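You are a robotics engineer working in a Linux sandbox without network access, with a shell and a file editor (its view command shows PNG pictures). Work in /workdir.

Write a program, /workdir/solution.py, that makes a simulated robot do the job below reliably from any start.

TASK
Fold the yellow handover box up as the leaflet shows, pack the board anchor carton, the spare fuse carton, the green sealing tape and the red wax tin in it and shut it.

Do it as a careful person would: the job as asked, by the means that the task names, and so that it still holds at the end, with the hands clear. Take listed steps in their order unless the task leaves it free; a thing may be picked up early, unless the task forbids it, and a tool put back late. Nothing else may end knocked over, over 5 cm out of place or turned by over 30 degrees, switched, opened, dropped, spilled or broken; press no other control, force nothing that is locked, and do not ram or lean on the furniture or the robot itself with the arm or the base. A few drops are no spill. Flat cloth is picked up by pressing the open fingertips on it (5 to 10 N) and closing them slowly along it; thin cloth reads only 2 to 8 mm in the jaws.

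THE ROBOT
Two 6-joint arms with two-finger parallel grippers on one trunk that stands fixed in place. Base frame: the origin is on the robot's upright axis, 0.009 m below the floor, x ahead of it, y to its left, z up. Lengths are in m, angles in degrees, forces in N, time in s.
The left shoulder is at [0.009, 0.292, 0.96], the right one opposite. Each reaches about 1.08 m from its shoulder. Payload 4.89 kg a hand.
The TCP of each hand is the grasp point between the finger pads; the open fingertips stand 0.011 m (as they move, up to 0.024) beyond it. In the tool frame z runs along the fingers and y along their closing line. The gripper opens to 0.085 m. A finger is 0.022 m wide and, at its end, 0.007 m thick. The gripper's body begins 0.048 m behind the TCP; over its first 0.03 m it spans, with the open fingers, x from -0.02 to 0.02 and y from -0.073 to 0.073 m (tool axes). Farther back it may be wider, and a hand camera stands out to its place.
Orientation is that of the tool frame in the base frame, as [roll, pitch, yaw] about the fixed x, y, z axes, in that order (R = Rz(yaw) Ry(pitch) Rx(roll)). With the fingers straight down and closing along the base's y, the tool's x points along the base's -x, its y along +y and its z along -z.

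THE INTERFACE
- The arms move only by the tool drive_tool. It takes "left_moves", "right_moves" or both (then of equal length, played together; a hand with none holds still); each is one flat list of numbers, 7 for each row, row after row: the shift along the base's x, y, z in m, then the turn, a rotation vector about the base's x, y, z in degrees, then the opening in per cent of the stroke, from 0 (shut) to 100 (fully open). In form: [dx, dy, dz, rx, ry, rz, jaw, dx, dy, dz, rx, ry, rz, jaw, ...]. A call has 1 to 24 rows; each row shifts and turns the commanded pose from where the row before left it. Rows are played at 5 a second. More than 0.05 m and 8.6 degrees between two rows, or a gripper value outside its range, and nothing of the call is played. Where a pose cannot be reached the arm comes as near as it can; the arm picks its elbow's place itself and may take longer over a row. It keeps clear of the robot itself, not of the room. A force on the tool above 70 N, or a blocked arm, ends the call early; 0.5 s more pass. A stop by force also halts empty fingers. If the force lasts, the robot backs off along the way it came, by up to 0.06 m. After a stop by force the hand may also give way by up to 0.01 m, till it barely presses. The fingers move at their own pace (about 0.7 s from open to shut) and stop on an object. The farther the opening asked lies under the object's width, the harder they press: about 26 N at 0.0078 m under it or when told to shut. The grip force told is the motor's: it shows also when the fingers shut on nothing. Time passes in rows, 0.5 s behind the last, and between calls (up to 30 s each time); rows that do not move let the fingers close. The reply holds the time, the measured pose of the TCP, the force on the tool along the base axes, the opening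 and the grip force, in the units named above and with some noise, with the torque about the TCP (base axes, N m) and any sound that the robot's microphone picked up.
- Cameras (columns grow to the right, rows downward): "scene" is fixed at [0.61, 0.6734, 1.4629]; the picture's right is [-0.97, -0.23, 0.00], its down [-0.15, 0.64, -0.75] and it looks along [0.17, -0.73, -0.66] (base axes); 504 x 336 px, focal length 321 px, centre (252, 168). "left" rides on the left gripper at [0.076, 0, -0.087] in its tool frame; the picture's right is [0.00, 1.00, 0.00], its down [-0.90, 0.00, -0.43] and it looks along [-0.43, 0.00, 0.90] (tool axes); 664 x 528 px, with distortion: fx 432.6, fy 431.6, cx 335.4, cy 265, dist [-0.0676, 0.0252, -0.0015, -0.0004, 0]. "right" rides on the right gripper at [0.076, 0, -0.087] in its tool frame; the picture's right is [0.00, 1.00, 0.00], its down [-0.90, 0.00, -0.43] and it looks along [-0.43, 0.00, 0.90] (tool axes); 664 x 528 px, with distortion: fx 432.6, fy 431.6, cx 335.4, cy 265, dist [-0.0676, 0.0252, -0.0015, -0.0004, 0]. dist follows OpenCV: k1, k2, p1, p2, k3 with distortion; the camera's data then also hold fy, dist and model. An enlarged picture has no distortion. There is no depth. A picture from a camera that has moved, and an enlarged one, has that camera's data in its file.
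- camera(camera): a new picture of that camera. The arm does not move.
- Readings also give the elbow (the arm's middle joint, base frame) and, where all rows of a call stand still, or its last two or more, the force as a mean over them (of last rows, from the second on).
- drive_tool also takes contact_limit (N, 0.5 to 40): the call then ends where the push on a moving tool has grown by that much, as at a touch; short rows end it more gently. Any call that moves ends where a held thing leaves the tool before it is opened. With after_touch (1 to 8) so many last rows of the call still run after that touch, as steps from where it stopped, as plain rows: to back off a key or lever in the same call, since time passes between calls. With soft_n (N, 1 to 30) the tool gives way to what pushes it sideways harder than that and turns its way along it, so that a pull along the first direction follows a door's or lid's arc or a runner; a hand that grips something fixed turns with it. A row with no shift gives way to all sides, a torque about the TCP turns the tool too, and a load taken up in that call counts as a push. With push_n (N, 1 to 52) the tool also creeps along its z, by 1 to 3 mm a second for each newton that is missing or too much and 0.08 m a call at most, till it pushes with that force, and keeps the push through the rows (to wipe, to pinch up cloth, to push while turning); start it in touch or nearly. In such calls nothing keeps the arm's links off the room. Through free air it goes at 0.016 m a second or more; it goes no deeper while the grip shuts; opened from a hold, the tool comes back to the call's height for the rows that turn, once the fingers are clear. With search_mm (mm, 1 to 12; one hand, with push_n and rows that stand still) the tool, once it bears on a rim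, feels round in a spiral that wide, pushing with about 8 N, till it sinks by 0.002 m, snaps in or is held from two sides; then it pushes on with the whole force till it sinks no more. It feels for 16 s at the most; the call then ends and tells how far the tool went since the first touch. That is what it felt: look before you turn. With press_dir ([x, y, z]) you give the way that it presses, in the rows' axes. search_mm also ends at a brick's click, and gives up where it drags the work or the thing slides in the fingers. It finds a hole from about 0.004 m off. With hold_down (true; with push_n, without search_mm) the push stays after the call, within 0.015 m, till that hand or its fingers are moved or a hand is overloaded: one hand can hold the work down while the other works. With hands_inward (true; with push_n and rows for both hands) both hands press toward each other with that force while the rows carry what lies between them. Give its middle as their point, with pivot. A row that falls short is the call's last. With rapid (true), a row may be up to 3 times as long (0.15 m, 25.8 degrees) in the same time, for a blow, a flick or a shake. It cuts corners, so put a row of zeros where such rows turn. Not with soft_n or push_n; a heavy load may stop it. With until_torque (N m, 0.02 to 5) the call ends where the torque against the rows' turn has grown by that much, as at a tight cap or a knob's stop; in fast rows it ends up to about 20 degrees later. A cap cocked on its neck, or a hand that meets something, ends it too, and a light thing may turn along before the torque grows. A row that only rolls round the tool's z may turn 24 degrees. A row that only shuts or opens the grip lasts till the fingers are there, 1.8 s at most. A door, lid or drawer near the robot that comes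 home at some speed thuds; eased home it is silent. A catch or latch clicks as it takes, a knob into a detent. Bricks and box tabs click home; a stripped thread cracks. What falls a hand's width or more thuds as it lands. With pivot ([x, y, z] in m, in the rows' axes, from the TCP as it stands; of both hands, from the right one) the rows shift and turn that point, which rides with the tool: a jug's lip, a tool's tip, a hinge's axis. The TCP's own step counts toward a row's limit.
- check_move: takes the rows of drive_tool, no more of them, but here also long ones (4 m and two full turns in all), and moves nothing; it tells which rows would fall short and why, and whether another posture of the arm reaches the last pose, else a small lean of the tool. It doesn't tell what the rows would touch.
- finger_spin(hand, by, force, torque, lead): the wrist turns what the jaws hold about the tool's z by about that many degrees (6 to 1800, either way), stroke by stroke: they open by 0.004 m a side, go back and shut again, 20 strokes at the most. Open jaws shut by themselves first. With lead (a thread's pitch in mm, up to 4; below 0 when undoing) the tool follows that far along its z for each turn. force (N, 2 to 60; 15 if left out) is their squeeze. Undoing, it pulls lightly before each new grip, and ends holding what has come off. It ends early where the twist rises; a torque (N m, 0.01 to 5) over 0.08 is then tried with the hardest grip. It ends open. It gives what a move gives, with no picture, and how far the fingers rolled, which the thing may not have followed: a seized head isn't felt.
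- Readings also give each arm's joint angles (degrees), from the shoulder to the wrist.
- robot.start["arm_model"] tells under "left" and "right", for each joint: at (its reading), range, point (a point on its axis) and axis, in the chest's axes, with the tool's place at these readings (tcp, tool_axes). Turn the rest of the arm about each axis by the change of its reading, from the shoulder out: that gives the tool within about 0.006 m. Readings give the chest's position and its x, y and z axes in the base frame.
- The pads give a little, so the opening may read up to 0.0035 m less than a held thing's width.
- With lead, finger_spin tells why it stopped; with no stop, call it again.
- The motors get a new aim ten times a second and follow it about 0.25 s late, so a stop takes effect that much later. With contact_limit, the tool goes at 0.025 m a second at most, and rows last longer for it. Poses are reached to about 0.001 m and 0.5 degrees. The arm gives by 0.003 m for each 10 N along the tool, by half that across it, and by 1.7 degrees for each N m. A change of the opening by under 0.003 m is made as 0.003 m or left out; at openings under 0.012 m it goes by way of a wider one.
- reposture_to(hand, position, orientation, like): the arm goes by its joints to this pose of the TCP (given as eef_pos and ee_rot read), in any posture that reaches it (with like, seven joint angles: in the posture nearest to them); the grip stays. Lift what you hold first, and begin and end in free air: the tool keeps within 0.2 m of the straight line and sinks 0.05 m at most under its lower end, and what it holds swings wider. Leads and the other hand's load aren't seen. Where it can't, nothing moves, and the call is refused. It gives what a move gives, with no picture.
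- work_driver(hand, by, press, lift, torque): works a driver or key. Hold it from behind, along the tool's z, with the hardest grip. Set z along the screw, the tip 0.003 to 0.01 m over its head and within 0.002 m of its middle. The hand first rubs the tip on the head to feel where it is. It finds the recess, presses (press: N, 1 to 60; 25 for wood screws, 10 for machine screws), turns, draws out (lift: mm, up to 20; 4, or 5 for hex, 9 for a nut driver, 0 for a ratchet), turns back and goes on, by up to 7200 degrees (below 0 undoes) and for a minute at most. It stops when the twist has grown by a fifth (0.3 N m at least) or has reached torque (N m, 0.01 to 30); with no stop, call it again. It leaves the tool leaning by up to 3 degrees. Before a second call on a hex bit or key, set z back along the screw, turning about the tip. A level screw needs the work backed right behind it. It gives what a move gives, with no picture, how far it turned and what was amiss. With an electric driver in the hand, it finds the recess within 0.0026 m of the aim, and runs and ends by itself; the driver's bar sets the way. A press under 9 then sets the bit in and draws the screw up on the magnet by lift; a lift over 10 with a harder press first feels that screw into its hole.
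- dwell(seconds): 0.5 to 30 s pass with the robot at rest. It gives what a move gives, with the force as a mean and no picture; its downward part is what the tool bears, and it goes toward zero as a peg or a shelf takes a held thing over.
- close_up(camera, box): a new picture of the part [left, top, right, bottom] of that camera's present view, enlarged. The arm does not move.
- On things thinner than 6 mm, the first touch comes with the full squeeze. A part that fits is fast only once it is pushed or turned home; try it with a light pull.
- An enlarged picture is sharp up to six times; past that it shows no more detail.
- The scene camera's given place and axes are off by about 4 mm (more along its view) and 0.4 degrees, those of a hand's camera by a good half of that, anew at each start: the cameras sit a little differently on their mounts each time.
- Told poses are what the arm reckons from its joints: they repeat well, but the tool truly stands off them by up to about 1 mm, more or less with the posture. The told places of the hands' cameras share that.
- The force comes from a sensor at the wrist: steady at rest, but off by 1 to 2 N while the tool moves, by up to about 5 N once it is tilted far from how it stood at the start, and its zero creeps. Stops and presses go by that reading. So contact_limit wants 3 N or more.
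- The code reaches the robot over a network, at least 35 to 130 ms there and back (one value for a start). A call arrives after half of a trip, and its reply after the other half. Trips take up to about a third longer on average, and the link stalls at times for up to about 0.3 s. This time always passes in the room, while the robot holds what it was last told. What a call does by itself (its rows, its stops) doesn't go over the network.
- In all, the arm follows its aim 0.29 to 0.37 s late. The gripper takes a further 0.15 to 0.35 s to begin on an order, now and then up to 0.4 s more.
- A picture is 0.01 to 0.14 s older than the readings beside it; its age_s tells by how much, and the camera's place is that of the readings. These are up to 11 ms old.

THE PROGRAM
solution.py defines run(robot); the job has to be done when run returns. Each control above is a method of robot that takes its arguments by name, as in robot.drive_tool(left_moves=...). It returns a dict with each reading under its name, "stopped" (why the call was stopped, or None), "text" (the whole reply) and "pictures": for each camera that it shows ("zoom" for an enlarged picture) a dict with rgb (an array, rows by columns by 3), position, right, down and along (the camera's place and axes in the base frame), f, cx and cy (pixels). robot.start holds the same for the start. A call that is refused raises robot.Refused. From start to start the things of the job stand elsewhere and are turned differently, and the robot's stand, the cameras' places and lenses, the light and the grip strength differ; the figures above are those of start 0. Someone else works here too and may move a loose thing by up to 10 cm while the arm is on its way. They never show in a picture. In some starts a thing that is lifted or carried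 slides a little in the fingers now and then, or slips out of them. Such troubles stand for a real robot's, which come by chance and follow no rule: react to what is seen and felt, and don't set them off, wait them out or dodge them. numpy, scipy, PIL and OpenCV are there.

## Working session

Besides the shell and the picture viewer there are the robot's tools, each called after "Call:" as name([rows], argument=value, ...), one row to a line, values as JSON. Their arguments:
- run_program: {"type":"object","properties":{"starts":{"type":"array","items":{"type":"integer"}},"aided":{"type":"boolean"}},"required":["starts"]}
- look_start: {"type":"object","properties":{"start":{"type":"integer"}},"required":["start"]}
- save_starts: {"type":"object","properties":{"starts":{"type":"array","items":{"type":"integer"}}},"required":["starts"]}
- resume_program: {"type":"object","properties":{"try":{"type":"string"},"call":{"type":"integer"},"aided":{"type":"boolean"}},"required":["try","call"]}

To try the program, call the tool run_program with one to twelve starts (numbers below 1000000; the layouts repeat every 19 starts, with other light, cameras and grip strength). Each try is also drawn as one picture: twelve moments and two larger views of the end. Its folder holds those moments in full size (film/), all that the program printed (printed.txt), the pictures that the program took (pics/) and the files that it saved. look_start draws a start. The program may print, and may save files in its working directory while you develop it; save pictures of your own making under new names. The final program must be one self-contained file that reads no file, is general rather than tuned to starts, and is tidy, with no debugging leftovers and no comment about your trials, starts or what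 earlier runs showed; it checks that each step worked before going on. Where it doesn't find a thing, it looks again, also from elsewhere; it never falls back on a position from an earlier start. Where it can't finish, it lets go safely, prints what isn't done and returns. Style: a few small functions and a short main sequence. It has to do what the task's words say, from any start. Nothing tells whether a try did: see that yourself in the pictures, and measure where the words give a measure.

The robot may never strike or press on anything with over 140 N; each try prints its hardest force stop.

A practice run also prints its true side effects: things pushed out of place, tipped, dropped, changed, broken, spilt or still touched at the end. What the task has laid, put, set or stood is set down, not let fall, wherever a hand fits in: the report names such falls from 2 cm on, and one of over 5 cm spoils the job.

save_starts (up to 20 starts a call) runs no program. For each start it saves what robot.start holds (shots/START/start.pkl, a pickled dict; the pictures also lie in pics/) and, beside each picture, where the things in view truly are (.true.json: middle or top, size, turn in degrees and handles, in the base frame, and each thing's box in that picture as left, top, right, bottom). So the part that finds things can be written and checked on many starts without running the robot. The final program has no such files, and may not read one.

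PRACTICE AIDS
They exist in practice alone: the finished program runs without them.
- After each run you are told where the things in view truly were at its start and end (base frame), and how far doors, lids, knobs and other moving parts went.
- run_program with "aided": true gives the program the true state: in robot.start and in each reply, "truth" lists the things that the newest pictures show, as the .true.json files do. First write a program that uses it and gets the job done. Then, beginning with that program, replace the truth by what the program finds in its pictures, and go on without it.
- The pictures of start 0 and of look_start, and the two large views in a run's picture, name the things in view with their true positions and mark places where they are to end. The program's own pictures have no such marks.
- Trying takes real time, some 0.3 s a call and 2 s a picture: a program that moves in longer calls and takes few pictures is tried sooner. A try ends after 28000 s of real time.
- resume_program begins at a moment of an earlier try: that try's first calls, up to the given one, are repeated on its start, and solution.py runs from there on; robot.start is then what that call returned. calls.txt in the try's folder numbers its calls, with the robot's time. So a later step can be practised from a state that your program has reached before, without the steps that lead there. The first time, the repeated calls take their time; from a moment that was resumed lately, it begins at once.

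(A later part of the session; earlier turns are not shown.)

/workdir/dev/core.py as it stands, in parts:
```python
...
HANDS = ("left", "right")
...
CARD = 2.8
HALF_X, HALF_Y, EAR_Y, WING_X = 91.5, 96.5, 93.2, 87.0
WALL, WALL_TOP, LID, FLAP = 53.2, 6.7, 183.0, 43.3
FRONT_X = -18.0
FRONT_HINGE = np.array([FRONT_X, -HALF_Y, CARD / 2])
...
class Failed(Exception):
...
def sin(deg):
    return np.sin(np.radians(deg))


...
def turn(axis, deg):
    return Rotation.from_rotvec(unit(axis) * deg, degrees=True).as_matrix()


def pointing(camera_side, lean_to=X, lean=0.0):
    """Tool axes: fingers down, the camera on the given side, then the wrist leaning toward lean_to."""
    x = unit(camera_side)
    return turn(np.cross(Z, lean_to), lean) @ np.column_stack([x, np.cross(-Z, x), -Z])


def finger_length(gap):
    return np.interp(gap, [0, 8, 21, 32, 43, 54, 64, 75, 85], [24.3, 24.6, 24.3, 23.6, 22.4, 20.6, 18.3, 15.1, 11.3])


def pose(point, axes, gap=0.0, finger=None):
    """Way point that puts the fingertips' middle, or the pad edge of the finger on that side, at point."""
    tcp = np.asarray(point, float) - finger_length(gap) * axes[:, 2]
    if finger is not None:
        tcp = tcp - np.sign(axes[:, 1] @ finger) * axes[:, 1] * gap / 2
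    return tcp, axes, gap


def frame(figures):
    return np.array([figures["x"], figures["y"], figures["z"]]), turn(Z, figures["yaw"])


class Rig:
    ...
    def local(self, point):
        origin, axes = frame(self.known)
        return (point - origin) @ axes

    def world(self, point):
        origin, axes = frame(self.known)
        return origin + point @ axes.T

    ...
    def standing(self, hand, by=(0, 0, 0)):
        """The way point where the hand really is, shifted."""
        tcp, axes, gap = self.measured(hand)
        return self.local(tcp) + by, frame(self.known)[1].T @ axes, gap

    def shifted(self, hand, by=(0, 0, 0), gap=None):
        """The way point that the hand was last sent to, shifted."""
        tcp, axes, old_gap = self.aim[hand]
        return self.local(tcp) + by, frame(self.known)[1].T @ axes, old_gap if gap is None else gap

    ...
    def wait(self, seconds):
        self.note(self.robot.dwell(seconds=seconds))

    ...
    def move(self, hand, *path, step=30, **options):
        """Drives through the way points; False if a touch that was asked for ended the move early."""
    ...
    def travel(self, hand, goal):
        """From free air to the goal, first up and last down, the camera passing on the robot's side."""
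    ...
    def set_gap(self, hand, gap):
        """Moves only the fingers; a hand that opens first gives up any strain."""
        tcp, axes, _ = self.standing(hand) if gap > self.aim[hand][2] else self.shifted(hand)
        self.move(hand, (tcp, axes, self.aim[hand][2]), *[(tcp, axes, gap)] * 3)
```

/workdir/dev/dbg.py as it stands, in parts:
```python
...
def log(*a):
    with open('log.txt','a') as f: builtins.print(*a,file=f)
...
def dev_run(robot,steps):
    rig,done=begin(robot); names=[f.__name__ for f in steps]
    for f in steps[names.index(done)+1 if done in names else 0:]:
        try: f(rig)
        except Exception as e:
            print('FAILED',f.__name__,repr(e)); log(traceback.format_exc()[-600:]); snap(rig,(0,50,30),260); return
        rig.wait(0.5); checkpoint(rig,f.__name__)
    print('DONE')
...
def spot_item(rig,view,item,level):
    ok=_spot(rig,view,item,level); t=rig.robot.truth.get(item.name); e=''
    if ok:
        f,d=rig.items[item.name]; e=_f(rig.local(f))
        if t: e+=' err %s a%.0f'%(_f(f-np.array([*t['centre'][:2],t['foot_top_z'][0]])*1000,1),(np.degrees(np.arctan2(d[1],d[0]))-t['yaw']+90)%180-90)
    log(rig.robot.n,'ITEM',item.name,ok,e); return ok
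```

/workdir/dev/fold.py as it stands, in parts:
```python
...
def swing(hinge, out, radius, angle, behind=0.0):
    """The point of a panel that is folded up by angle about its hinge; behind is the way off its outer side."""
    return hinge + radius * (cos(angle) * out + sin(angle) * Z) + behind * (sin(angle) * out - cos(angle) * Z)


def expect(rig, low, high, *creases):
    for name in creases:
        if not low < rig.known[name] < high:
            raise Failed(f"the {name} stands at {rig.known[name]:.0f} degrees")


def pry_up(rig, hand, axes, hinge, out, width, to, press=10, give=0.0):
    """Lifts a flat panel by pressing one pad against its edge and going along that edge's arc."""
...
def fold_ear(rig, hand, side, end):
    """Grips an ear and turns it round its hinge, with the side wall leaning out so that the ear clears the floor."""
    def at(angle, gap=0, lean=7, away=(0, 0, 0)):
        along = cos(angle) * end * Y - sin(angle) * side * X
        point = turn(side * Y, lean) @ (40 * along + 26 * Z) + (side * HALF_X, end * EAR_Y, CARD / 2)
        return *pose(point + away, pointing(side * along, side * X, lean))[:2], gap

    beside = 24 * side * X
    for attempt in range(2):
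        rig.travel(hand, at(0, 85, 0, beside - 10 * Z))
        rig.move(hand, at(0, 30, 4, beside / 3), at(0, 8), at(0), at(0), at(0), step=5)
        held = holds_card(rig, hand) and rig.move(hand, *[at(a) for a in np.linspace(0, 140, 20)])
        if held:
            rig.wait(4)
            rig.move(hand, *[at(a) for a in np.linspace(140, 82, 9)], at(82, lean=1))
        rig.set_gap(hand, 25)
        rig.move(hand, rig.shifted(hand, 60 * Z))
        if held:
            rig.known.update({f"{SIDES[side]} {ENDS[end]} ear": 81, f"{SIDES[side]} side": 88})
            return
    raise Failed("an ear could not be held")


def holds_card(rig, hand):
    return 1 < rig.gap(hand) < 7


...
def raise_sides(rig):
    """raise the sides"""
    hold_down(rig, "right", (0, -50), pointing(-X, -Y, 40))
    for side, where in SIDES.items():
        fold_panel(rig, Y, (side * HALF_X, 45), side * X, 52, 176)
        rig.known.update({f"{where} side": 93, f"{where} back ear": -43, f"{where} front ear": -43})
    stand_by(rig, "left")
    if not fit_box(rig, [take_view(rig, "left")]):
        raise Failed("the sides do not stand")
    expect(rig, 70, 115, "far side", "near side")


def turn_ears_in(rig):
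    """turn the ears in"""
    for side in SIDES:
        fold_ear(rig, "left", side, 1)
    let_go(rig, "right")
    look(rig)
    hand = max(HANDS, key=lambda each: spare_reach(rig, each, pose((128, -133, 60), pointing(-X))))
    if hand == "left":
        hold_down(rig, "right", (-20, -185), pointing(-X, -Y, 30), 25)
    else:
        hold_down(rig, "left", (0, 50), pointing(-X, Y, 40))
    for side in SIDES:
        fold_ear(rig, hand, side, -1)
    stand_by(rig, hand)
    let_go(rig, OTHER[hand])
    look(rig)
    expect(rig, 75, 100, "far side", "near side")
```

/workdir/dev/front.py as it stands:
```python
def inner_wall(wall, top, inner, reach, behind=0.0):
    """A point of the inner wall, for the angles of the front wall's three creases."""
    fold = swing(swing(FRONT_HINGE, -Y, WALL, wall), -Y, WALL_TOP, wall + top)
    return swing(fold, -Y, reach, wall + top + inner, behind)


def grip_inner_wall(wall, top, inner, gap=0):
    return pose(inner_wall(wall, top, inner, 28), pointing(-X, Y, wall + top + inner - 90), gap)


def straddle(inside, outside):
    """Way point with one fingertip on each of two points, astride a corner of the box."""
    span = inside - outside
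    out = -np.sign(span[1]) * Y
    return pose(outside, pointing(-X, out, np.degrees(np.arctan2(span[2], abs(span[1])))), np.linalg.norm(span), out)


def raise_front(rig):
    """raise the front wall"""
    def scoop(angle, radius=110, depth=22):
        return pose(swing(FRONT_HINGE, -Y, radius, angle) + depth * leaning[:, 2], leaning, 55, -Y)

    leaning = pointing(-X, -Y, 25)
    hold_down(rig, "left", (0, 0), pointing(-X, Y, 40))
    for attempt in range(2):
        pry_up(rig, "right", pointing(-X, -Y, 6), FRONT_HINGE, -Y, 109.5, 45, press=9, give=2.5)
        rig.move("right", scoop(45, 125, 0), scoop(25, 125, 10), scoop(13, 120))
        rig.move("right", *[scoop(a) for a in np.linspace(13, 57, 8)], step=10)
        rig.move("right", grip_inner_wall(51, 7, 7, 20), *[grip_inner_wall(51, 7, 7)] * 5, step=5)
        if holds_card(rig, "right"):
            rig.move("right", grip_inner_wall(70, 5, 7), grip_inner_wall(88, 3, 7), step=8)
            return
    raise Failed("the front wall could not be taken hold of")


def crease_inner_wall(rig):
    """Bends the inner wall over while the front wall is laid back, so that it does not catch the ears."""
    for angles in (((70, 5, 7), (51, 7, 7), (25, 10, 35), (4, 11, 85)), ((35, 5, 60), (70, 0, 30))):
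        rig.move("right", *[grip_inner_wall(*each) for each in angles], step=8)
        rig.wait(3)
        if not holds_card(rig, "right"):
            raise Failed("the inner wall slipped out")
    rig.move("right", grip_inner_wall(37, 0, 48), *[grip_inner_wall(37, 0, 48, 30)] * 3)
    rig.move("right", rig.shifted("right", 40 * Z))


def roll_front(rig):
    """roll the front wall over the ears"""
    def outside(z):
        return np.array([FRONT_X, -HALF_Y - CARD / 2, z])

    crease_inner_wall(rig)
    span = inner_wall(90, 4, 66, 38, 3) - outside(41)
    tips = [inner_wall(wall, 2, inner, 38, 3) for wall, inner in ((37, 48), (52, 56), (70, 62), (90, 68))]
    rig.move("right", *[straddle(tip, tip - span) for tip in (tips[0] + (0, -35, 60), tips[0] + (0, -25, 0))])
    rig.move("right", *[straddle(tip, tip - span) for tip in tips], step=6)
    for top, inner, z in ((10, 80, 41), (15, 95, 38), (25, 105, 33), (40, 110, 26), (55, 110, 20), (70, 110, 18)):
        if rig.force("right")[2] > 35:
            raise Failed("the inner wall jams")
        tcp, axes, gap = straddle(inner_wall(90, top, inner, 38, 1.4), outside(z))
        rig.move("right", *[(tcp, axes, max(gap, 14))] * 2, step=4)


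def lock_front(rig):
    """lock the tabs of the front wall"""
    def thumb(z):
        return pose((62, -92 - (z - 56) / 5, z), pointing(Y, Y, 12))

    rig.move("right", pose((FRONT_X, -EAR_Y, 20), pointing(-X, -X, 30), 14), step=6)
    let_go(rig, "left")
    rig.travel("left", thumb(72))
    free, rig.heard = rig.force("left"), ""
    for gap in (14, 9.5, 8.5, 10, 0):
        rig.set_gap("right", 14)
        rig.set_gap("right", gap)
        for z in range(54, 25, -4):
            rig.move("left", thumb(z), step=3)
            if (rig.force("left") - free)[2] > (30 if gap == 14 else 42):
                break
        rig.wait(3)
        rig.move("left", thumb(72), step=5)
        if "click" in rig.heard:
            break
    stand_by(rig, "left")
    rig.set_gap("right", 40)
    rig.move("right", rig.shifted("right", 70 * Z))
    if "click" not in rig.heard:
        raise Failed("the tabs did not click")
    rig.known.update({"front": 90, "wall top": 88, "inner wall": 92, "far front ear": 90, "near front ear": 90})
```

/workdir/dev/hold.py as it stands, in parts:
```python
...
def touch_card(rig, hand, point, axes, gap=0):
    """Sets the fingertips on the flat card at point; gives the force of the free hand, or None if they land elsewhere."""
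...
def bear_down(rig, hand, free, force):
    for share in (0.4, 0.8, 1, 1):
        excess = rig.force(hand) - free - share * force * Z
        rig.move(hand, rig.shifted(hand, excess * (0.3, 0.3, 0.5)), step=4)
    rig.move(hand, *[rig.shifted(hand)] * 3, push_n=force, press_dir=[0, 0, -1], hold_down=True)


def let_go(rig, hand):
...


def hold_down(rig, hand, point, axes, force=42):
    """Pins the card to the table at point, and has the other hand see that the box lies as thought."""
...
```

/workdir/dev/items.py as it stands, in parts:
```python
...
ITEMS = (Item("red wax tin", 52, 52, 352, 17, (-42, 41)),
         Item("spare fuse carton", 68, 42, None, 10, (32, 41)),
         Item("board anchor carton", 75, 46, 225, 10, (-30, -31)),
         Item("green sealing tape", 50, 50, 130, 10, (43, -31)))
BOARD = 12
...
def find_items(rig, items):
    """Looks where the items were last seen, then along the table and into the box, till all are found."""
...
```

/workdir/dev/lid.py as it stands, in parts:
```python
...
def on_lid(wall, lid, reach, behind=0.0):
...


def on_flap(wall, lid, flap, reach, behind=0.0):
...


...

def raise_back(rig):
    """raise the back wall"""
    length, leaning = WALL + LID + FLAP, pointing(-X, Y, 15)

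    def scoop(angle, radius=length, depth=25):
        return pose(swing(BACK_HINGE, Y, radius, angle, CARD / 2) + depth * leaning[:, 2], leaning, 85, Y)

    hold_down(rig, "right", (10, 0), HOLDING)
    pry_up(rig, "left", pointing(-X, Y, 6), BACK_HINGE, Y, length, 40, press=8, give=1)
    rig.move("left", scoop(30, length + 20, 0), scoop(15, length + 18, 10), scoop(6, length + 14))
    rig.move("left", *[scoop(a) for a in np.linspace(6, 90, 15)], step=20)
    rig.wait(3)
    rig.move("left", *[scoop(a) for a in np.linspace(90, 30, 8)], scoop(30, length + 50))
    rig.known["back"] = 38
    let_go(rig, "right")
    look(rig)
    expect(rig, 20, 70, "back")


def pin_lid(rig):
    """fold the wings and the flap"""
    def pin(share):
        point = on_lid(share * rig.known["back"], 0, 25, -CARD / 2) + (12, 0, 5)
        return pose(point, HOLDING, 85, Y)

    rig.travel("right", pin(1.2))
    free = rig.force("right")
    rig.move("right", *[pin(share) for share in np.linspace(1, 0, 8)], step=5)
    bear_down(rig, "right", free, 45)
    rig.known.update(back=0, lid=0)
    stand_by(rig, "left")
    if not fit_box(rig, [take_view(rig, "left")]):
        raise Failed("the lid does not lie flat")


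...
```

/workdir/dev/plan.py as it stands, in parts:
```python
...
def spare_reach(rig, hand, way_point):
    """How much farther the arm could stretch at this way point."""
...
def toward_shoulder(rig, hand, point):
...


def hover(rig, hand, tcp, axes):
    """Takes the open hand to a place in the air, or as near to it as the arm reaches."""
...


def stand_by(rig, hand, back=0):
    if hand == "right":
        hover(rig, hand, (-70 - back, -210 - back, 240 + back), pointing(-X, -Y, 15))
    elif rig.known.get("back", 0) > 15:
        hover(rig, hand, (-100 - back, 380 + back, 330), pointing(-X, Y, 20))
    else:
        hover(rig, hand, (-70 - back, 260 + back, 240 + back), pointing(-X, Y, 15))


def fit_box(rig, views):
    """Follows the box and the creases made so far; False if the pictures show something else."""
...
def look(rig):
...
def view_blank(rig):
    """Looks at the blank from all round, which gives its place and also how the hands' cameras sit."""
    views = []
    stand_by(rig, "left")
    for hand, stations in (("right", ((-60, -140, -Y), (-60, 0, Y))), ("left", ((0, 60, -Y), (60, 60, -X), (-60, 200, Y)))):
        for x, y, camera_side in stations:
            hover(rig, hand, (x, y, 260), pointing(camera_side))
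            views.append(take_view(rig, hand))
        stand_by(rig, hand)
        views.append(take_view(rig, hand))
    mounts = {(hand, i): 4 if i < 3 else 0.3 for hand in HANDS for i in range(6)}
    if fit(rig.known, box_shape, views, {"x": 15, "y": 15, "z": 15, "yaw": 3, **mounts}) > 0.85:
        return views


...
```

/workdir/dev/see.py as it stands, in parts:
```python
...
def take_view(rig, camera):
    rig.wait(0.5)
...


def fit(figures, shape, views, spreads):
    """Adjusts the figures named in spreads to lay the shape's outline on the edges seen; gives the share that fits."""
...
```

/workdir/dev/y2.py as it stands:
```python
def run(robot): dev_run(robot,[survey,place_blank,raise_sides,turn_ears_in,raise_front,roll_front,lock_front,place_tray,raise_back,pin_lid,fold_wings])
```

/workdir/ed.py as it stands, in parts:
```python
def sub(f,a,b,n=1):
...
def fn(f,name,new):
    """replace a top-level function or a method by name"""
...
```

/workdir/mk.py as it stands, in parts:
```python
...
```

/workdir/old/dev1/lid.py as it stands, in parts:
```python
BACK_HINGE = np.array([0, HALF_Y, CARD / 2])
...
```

```bash
cd /workdir && python3 - <<'E'
from ed import *
fn('plan','stand_by','''
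def stand_by(rig, hand, back=0):
    """Takes the hand out of the other's way, to where its camera sees the box."""
    if hand == "right":
        hover(rig, hand, (-70 - back, -210 - back, 240 + back), pointing(-X, -Y, 15))
    elif rig.known.get("back", 0) > 15:
        hover(rig, hand, (-250, 230 + back, 300 + back), pointing(-X, -X, 28))
    else:
        hover(rig, hand, (-70 - back, 260 + back, 240 + back), pointing(-X, Y, 15))
''')
sub('plan','''    mounts = {(hand, i): 4 if i < 3 else 0.3 for hand in HANDS for i in range(6)}
    if fit(rig.known, box_shape, views, {"x": 15, "y": 15, "z": 15, "yaw": 3, **mounts}) > 0.85:
        return views
''','''    spreads = {"x": 15, "y": 15, "yaw": 3, **{(hand, i): 4 if i < 3 else 0.3 for hand in HANDS for i in range(6)}}
    if fit(rig.known, box_shape, views, {"z": 15, **spreads}) > 0.85 and feel_table(rig):
        fit(rig.known, box_shape, views, spreads)
        return views


def feel_table(rig):
    touched = touch_card(rig, "left", (-30, 40), pointing(-X)) is not None
    if touched:
        rig.known["z"] += rig.tip("left")[2] - CARD
    let_go(rig, "left")
    stand_by(rig, "left")
    return touched
''')
sub('fold','''        held = holds_card(rig, hand) and rig.move(hand, *[at(a) for a in np.linspace(0, 140, 20)])
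        if held:
            rig.wait(4)
            rig.move(hand, *[at(a) for a in np.linspace(140, 82, 9)], at(82, lean=1))
''','''        if holds_card(rig, hand):
            rig.move(hand, *[at(a) for a in np.linspace(0, 140, 20)])
            rig.wait(4)
            rig.move(hand, *[at(a) for a in np.linspace(140, 82, 9)], at(82, lean=1))
        held = holds_card(rig, hand)
''')
sub('fold','expect(rig, 75, 100, "far side", "near side")','expect(rig, 70, 115, "far side", "near side")')
sub('fold','''def holds_card(''','''def take_end(rig, hand, hinge, out, length, press):
    """Lifts the free end of a flat run of panels, slips a finger under it and grips it, raised by 50 degrees."""
    def scoop(angle, beyond=0, gap=85):
        return pose(swing(hinge, out, length + beyond, angle) + 22 * leaning[:, 2], leaning, gap, out)

    leaning, low = pointing(-X, out, 40), np.degrees(np.arcsin(21 / length))
    for attempt in range(3):
        pry_up(rig, hand, pointing(-X, out, 6), hinge, out, length, 45, press, give=2.5)
        rig.move(hand, *[scoop(a, 30) for a in np.linspace(45, low, 4)])
        rig.move(hand, *[scoop(a) for a in np.linspace(low, 50, 8)], step=12)
        rig.move(hand, scoop(50, gap=60), scoop(50, gap=30), *[scoop(50, gap=0)] * 5, step=4)
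        if holds_card(rig, hand):
            return
    raise Failed("the end of the card could not be gripped")


def holds_card(''')
fn('front','raise_front','''
def raise_front(rig):
    """raise the front wall"""
    hold_down(rig, "left", (0, 0), pointing(-X, Y, 40))
    take_end(rig, "right", FRONT_HINGE, -Y, 109.5, press=8)
    rig.move("right", grip_inner_wall(65, 7, 7), grip_inner_wall(88, 7, 7), step=8)
''')
sub('front','''    rig.move("right", grip_inner_wall(37, 0, 48), *[grip_inner_wall(37, 0, 48, 30)] * 3)
''','''    rig.move("right", grip_inner_wall(33, 10, 40))
    rig.set_gap("right", 30)
''')
sub('front','''    for top, inner, z in ((10, 80, 41), (15, 95, 38), (25, 105, 33), (40, 110, 26), (55, 110, 20), (70, 110, 18)):
        if rig.force("right")[2] > 35:
            raise Failed("the inner wall jams")
        tcp, axes, gap = straddle(inner_wall(90, top, inner, 38, 1.4), outside(z))
        rig.move("right", *[(tcp, axes, max(gap, 14))] * 2, step=4)
''','''    for top, inner, z in ((20, 70, 41), (30, 80, 38), (40, 90, 33), (50, 100, 25)):
        rig.move("right", *[straddle(inner_wall(90, top, inner, 38, 1.4), outside(z))] * 2, step=4)
        if rig.force("right")[2] > 35:
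            raise Failed("the inner wall jams")
    pinch_front(rig, pointing(-X), 14)
''')
sub('front','''def roll_front(rig):''','''def pinch_front(rig, axes, gap):
    """Closes the fingers on the double wall in several bites, since its tabs scrape over the floor."""
    def at(width, z):
        return pose((FRONT_X, -HALF_Y - CARD / 2, z), axes, width, -Y)

    width = max(gap, WALL_TOP + CARD)
    for bite in range(5):
        wide = rig.gap("right") + 4
        rig.set_gap("right", wide)
        rig.move("right", at(wide, 16), *[(*at(width, 19)[:2], gap)] * 6, step=4)
        if rig.gap("right") < width + 0.6:
            return


def roll_front(rig):''')
fn('front','lock_front','''
def lock_front(rig):
    """lock the tabs of the front wall"""
    def thumb(z):
        return pose((62, -92 - (z - 56) / 5, z), pointing(Y, Y, 12))

    aside = pointing(-X, -X, 30)
    pinch_front(rig, aside, 14)
    let_go(rig, "left")
    rig.travel("left", thumb(72))
    free = rig.force("left")
    for gap, force in ((14, 30), (0, 40), (0, 48), (14, 40), (0, 52)):
        if "click" in rig.heard:
            break
        pinch_front(rig, aside, gap)
        rig.move("right", rig.shifted("right", -5 * Z), step=3)
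        for z in range(54, 25, -4):
            rig.move("left", thumb(z), step=3)
            if (rig.force("left") - free)[2] > force:
                break
        rig.wait(3)
        rig.set_gap("right", 15)
        rig.move("left", thumb(72), step=5)
    stand_by(rig, "left")
    rig.set_gap("right", 40)
    rig.move("right", rig.shifted("right", 70 * Z))
    if "click" not in rig.heard:
        raise Failed("the tabs did not click")
    rig.known.update({"front": 90, "wall top": 88, "inner wall": 92, "far front ear": 90, "near front ear": 90})
''')
sub('front','''    crease_inner_wall(rig)
    span''','''    crease_inner_wall(rig)
    rig.heard = ""
    span''')
fn('lid','raise_back','''
def grip_flap(wall, lid, flap, gap=0, reach=21):
    return pose(on_flap(wall, lid, flap, reach), pointing(-X, Y, 90 - wall - lid - flap), gap)


def lead_flap(rig, *stations):
    """Takes the gripped flap through sets of angles of back wall, lid and flap, and lets go of it at the last."""
    for start, end in zip(stations, stations[1:]):
        rig.move("left", *[grip_flap(*angles) for angles in np.linspace(start, end, 12)], step=20)
        rig.wait(3)
        if not holds_card(rig, "left"):
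            raise Failed("the flap slipped out")
    rig.set_gap("left", 50)
    rig.move("left", grip_flap(*stations[-1], 50, 90))
    rig.known.update(zip(("back", "lid", "flap"), stations[-1]))
    stand_by(rig, "left")
    let_go(rig, "right")
    look(rig)


def raise_back(rig):
    """raise the back wall"""
    hold_down(rig, "right", (35, 0), pointing(-Y, -X, 38))
    take_end(rig, "left", BACK_HINGE, Y, WALL + LID + FLAP, press=6)
    lead_flap(rig, (45, 6, 2), (90, 6, 4), (33, 5, 2))
    expect(rig, 15, 70, "back")
''')
sub('lid','''        point = on_lid(share * rig.known["back"], 0, 25, -CARD / 2) + (12, 0, 5)''','''        point = on_lid(share * rig.known["back"], share * rig.known["lid"], 25, -CARD / 2) + (12, 0, 5)''')
sub('lid','rig.known.update(back=0, lid=0)','rig.known.update(back=0, lid=0, flap=0)')
open('/workdir/dev/lid.py','a').write('''

def crease_lid(rig):
    """raise the lid"""
    hold_down(rig, "right", (35, 0), pointing(-Y, -X, 38))
    angles = [rig.known[name] for name in ("back", "lid", "flap")]
    rig.travel("left", grip_flap(*angles, 50, 90))
    rig.move("left", grip_flap(*angles, 40, 23), *[grip_flap(*angles)] * 5, step=10)
    lead_flap(rig, angles, (5, 80, 45), (86, 22, 32), (42, 42, 50))
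    expect(rig, 20, 70, "back", "lid")


def shut_lid(rig):
    """shut the lid"""
    def behind_lid(lid):
        return straddle(on_lid(90, lid, 45, CARD / 2), outside)

    def before_flap(lid, flap, off=4):
        return pose(on_flap(90, lid, flap, 21, off), pointing(-X, -Y, 55))

    look(rig)
    rig.travel("right", pose((0, -91, 70), pointing(-X, -Y, 35)))
    free = rig.force("right")
    rig.move("right", rig.shifted("right", -14 * Z), step=3)
    bear_down(rig, "right", free, 25)
    outside = np.array([0, HALF_Y + CARD / 2, 46])
    span = on_lid(90, 50, 45, 3) - outside
    tips = [on_lid(*angles, 45, 3) for angles in np.linspace((rig.known["back"], rig.known["lid"]), (90, 50), 5)]
    tips = [tips[0] + (0, 80, 90), tips[0] + (0, 30, 0), *tips]
    hover(rig, "left", (-200, 360, 280), pointing(-X, Y, 20))
    rig.travel("left", straddle(tips[0], tips[0] - span))
    rig.move("left", straddle(tips[1], tips[1] - span))
    for tip in tips[2:]: rig.move("left", straddle(tip, tip - span), step=6)
    rig.move("right", rig.standing("right"))
    rig.move("right", rig.shifted("right", (0, -10, 10)), rig.shifted("right", (0, -60, 20)))
    rig.travel("right", before_flap(66, 50, 50))
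    rig.move("left", behind_lid(58), behind_lid(66), step=3)
    rig.move("right", before_flap(66, 50, 10), step=8)
    for flap in (62, 75, 88, 105): rig.move("right", before_flap(66, flap), step=3)
    for lid in (71, 75, 79.5): rig.move("right", before_flap(lid, 105), step=4)
    rig.move("left", behind_lid(73), behind_lid(81), step=3)
    rig.move("right", rig.shifted("right", (0, -50, 35)), step=8)
    for lid in (86, 91, 96): rig.move("left", behind_lid(lid), step=3)
    rig.wait(4)
    rig.move("left", rig.shifted("left", (0, 6, 20)), rig.shifted("left", (0, 30, 100)), step=8)
    rig.known.update({"back": 89, "lid": 91, "flap": 88, "far wing": 92, "near wing": 92})
    look(rig)
''')
open('/workdir/dev/pack.py','w').write('''# ---------------------------------------------------------------- packing

def choose_grip(rig, item):
    """The camera's side and the lean for a grip across the item that is in reach and clear of its neighbours."""
    foot, along = rig.local(rig.items[item.name][0]), rig.items[item.name][1] @ frame(rig.known)[1]
    home = toward_shoulder(rig, "right", foot)
    others = [rig.local(place) for name, (place, _) in rig.items.items() if name != item.name]
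    sides = [along, -along] if item.length > item.width else [turn(Z, a) @ home for a in range(-90, 90, 10)]
    grips = []
    for side in sides:
        fingers = [foot + s * (item.width / 2 + 10) * np.cross(Z, side) for s in (1, -1)]
        room = min(*[np.linalg.norm(finger - other) - 40 for finger in fingers for other in others],
                   *[abs(abs(finger[:2]).max() - HALF_X) - 10 for finger in fingers], 20)
        for lean in (12, 19, 26):
            reach = spare_reach(rig, "right", pose(foot, pointing(side, side, lean)))
            grips.append((3 * min(reach, 15) + room + 8 * side @ home - lean / 10, lean, *side))
    _, lean, *side = max(grips)
    return np.array(side), lean


def pick(rig, item):
    """Grips the item just above what it stands on; gives the hand's lean, or None if it is not held."""
    side, lean = choose_grip(rig, item)
    axes, wide = pointing(side, side, lean), item.width + 18
    foot = rig.local(rig.items[item.name][0])
    rig.travel("right", pose(foot + 75 * Z, axes, 85))
    seen = spot_item(rig, take_view(rig, "right"), item, foot[2])
    if not seen or np.linalg.norm(rig.local(rig.items[item.name][0]) - foot) > 12:
        return None
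    foot = rig.local(rig.items[item.name][0])
    rig.move("right", pose(foot + 35 * Z, axes, wide), step=10)
    rig.move("right", pose(foot * (1, 1, 0) - 3 * Z, axes, wide), step=3, contact_limit=4)
    level = rig.tip("right")[2] - 10 * sin(lean)
    if level < BOARD + 5:
        rig.move("right", rig.shifted("right", (2 + finger_length(item.width) - finger_length(wide)) * Z))
        rig.set_gap("right", item.width - 4)
        if holds_item(rig, item):
            return lean
        rig.set_gap("right", wide)
    rig.move("right", rig.shifted("right", 80 * Z))


def holds_item(rig, item):
    return rig.reading["right_grip_force"] > 5 and abs(rig.gap("right") - item.width) < 5


def place(rig, item, lean):
    """Carries the item low, over the wall, and sets it on the floor of the box; False if it was lost on the way."""
    def at(point, height, axes):
        return *pose((*point, height + 2 + 10 * sin(lean)), axes, item.width)[:2], item.width - 4

    axes = pointing(-X, -X, lean)
    if not fit_box(rig, [take_view(rig, "left")]):
        raise Failed("the box does not look as it should")
    points = np.linspace(rig.tip("right")[:2], item.berth, 12)
    heights = np.where(abs(points).max(axis=1) < 185, 70, 42)
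    rig.move("right", at(points[0], heights[0], rig.shifted("right")[1]), step=10)
    rig.move("right", *[at(point, height, axes) for point, height in zip(points, heights)], step=20)
    rig.move("right", at(item.berth, -2, axes), step=4, contact_limit=4)
    held = holds_item(rig, item)
    rig.set_gap("right", item.width + 8)
    rig.move("right", rig.shifted("right", 90 * Z))
    return held


def pack(rig):
    """pack the spares"""
    for item in ITEMS:
        for attempt in range(6):
            find_items(rig, [item])
            lean = pick(rig, item)
            if lean and place(rig, item, lean):
                rig.items[item.name] = rig.world(np.array([*item.berth, CARD])), X
                break
        else:
            raise Failed(f"the {item.name} could not be packed")
''')
open('/workdir/dev/y2.py','w').write('def run(robot): dev_run(robot,[survey,place_blank,raise_sides,turn_ears_in,raise_front,roll_front,lock_front,place_tray,raise_back,pin_lid,fold_wings,crease_lid,pack,shut_lid])\n')
E
./mk.py 037/14:turn_ears_in core see plan items hold fold front lid pack dbg y2
```

```text
resume 037_start14 200
```

```bash
cd /workdir && ./mk.py core see plan items hold fold front lid pack dbg y2 && cat > sec <<'E'
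#!/bin/bash
# sec RUN/START step [lines]: log of one step
f=runs/${1/\//_start}/log.txt
awk -v s="$2" '/^== checkpoint/||/^FAILED/{ if($3==s||$2==s){printf "%s",b; print; exit}; b=""; next}{b=b $0 "\n"}' $f | sed 's/ t0 / /; s/stopped in row/row/; s/; the commanded.*//' | cut -c1-${3:-170}
E
chmod +x sec
```

```text
(no output)
```

Call:
run_program(starts=[7,5], aided=true)

```text
start 7: the program ran to its end; ended at 645 s after 366 calls; force stops 0; side effects: spares is still touched; spares flap is still touched; picture: runs/038_start7/film.png
truly, at the start (base frame, m): yellow handover box middle [0.736, 0.188, 0.739], turned 10.0 degrees; board anchor carton middle [0.86, -0.182, 0.76], turned -172.0 degrees; yellow handover box inside top [0.735, 0.189, 0.741], turned 10.0 degrees; spare fuse carton middle [0.942, -0.078, 0.76], turned -166.0 degrees; green sealing tape middle [0.844, -0.097, 0.759], turned -169.0 degrees; red wax tin middle [0.958, -0.163, 0.76], turned -169.0 degrees; yellow handover box lid middle [0.695, 0.426, 0.739], turned to 0.0 degrees (shut 90.0, open 0.0); yellow handover box back wall middle [0.715, 0.309, 0.739], turned to -0.0 degrees (shut 90.0, open 0.0); yellow handover box left lid wing middle [0.588, 0.411, 0.739], turned to 0.0 degrees (shut 90.0, open 0.0); yellow handover box left back ear middle [0.599, 0.289, 0.739], turned to 0.0 degrees (shut 90.0, open 0.0); yellow handover box right lid wing middle [0.801, 0.447, 0.739], turned to 0.0 degrees (shut 90.0, open 0.0); yellow handover box lid flap middle [0.676, 0.537, 0.739], turned to 0.0 degrees (shut 90.0, open 0.0); yellow handover box right back ear middle [0.831, 0.328, 0.739], turned to 0.0 degrees (shut 90.0, open 0.0); yellow handover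 box left front ear middle [0.64, 0.047, 0.739], turned to -0.0 degrees (shut 90.0, open 0.0); yellow handover box left side middle [0.619, 0.168, 0.739], turned to 0.0 degrees (shut 90.0, open 0.0); yellow handover box inner wall middle [0.766, 0.008, 0.739], turned to -0.0 degrees (shut 90.0, open 0.0)
truly, at the end (base frame, m): yellow handover box middle [0.726, 0.167, 0.739], turned 8.0 degrees; board anchor carton middle [0.86, -0.182, 0.76], turned -172.0 degrees; yellow handover box inside top [0.726, 0.168, 0.741], turned 8.0 degrees; spare fuse carton middle [0.942, -0.078, 0.76], turned -166.0 degrees; green sealing tape middle [0.844, -0.097, 0.759], turned -169.0 degrees; red wax tin middle [0.958, -0.163, 0.76], turned -169.0 degrees; yellow handover box lid flap middle [0.684, 0.455, 0.896], turned to 1.9 degrees (shut 90.0, open 0.0); yellow handover box right side middle [0.817, 0.18, 0.766], turned to 89.7 degrees (shut 90.0, open 0.0); yellow handover box inner wall middle [0.739, 0.078, 0.766], turned to 86.7 degrees (shut 90.0, open 0.0); yellow handover box front wall middle [0.74, 0.071, 0.766], turned to 89.5 degrees (shut 90.0, open 0.0); yellow handover box wall top middle [0.74, 0.074, 0.792], turned to 92.6 degrees (shut 90.0, open 0.0); yellow handover box right back ear middle [0.774, 0.273, 0.766], turned to 80.9 degrees (shut 90.0, open 0.0); yellow handover box left side middle [0.635, 0.154, 0.766], turned to 89.7 degrees (shut 90.0, open 0.0); yellow handover box lid middle [0.695, 0.377, 0.814], turned to 35.3 degrees (shut 90.0, open 0.0); yellow handover box back wall middle [0.708, 0.288, 0.744], turned to 10.3 degrees (shut 90.0, open 0.0); yellow handover box left back ear middle [0.65, 0.255, 0.766], turned to 80.3 degrees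 (shut 90.0, open 0.0)
truly, parts that move: yellow handover box lid turns from 90 (shut) to 0 (open) degrees: 0 at the start, 0 to 35.3 on the way, 35.3 at the end; yellow handover box back wall turns from 90 (shut) to 0 (open) degrees: -0 at the start, -0.8 to 12.8 on the way, 10.3 at the end; yellow handover box left lid wing turns from 90 (shut) to 0 (open) degrees: 0 at the start, 0 to 0 on the way, 0 at the end; yellow handover box left back ear turns from 90 (shut) to 0 (open) degrees: 0 at the start, -77.5 to 139.5 on the way, 80.3 at the end; yellow handover box right lid wing turns from 90 (shut) to 0 (open) degrees: 0 at the start, 0 to 0 on the way, 0 at the end; yellow handover box lid flap turns from 90 (shut) to 0 (open) degrees: 0 at the start, -3.1 to 4.2 on the way, 1.9 at the end; yellow handover box right back ear turns from 90 (shut) to 0 (open) degrees: 0 at the start, -72.6 to 140.4 on the way, 80.9 at the end; yellow handover box left front ear turns from 90 (shut) to 0 (open) degrees: -0 at the start, -77.5 to 140.6 on the way, 89.6 at the end
FAILED raise_back Failed('a panel could not be lifted')

start 5: the program ran to its end; ended at 781 s after 414 calls; force stops 0; side effects: spares is still touched; spares flap is still touched; picture: runs/038_start5/film.png
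truly, at the start (base frame, m): yellow handover box middle [0.765, 0.382, 0.755], turned 29.0 degrees; board anchor carton middle [0.862, -0.098, 0.776], turned 8.0 degrees; yellow handover box inside top [0.764, 0.384, 0.757], turned 29.0 degrees; spare fuse carton middle [0.78, -0.201, 0.776], turned 14.0 degrees; green sealing tape middle [0.878, -0.183, 0.775], turned 11.0 degrees; red wax tin middle [0.764, -0.116, 0.776], turned 11.0 degrees; yellow handover box left side middle [0.662, 0.325, 0.755], turned to 0.0 degrees (shut 90.0, open 0.0); yellow handover box left front ear middle [0.722, 0.218, 0.755], turned to -0.0 degrees (shut 90.0, open 0.0); yellow handover box left back ear middle [0.603, 0.432, 0.755], turned to 0.0 degrees (shut 90.0, open 0.0); yellow handover box front wall middle [0.825, 0.275, 0.755], turned to -0.0 degrees (shut 90.0, open 0.0); yellow handover box wall top middle [0.84, 0.248, 0.755], turned to -0.0 degrees (shut 90.0, open 0.0); yellow handover box back wall middle [0.705, 0.49, 0.755], turned to -0.0 degrees (shut 90.0, open 0.0); yellow handover box inner wall middle [0.854, 0.223, 0.755], turned to 0.0 degrees (shut 90.0, open 0.0); spares board middle [0.821, -0.15, 0.76], turned 11.0 degrees; yellow handover box left lid wing middle [0.552, 0.544, 0.755], turned to 0.0 degrees (shut 90.0, open 0.0); yellow handover box right side middle [0.869, 0.44, 0.755], turned to 0.0 degrees (shut 90.0, open 0.0)
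truly, at the end (base frame, m): yellow handover box middle [0.725, 0.187, 0.755], turned 24.0 degrees; board anchor carton middle [0.862, -0.098, 0.776], turned 8.0 degrees; yellow handover box inside top [0.725, 0.188, 0.757], turned 24.0 degrees; spare fuse carton middle [0.78, -0.201, 0.776], turned 14.0 degrees; green sealing tape middle [0.878, -0.183, 0.775], turned 11.0 degrees; red wax tin middle [0.764, -0.116, 0.776], turned 11.0 degrees; yellow handover box lid flap middle [0.6, 0.47, 0.889], turned to 1.9 degrees (shut 90.0, open 0.0); yellow handover box right side middle [0.809, 0.223, 0.782], turned to 89.9 degrees (shut 90.0, open 0.0); yellow handover box inner wall middle [0.761, 0.104, 0.782], turned to 85.5 degrees (shut 90.0, open 0.0); yellow handover box front wall middle [0.764, 0.098, 0.782], turned to 89.5 degrees (shut 90.0, open 0.0); yellow handover box wall top middle [0.763, 0.101, 0.808], turned to 93.7 degrees (shut 90.0, open 0.0); yellow handover box right back ear middle [0.743, 0.301, 0.782], turned to 81.1 degrees (shut 90.0, open 0.0); yellow handover box lid middle [0.636, 0.389, 0.819], turned to 30.9 degrees (shut 90.0, open 0.0); yellow handover box left side middle [0.641, 0.15, 0.782], turned to 90.0 degrees (shut 90.0, open 0.0); yellow handover box back wall middle [0.676, 0.299, 0.759], turned to 7.1 degrees (shut 90.0, open 0.0); yellow handover box left back ear middle [0.628, 0.251, 0.782], turned to 80.7 degrees (shut 90.0, open 0.0)
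truly, parts that move: yellow handover box left side turns from 90 (shut) to 0 (open) degrees: 0 at the start, 0 to 160.7 on the way, 90 at the end; yellow handover box left front ear turns from 90 (shut) to 0 (open) degrees: -0 at the start, -77.6 to 140.4 on the way, 89.6 at the end; yellow handover box left back ear turns from 90 (shut) to 0 (open) degrees: 0 at the start, -77.5 to 140.2 on the way, 80.7 at the end; yellow handover box front wall turns from 90 (shut) to 0 (open) degrees: -0 at the start, -0.4 to 90.8 on the way, 89.5 at the end; yellow handover box wall top turns from 90 (shut) to 0 (open) degrees: -0 at the start, -0.2 to 97.9 on the way, 93.7 at the end; yellow handover box back wall turns from 90 (shut) to 0 (open) degrees: -0 at the start, -0.8 to 13 on the way, 7.1 at the end; yellow handover box inner wall turns from 90 (shut) to 0 (open) degrees: 0 at the start, -4.1 to 109.2 on the way, 85.5 at the end; yellow handover box left lid wing turns from 90 (shut) to 0 (open) degrees: 0 at the start, 0 to 0 on the way, 0 at the end
FAILED raise_back Failed('a panel could not be lifted')
```

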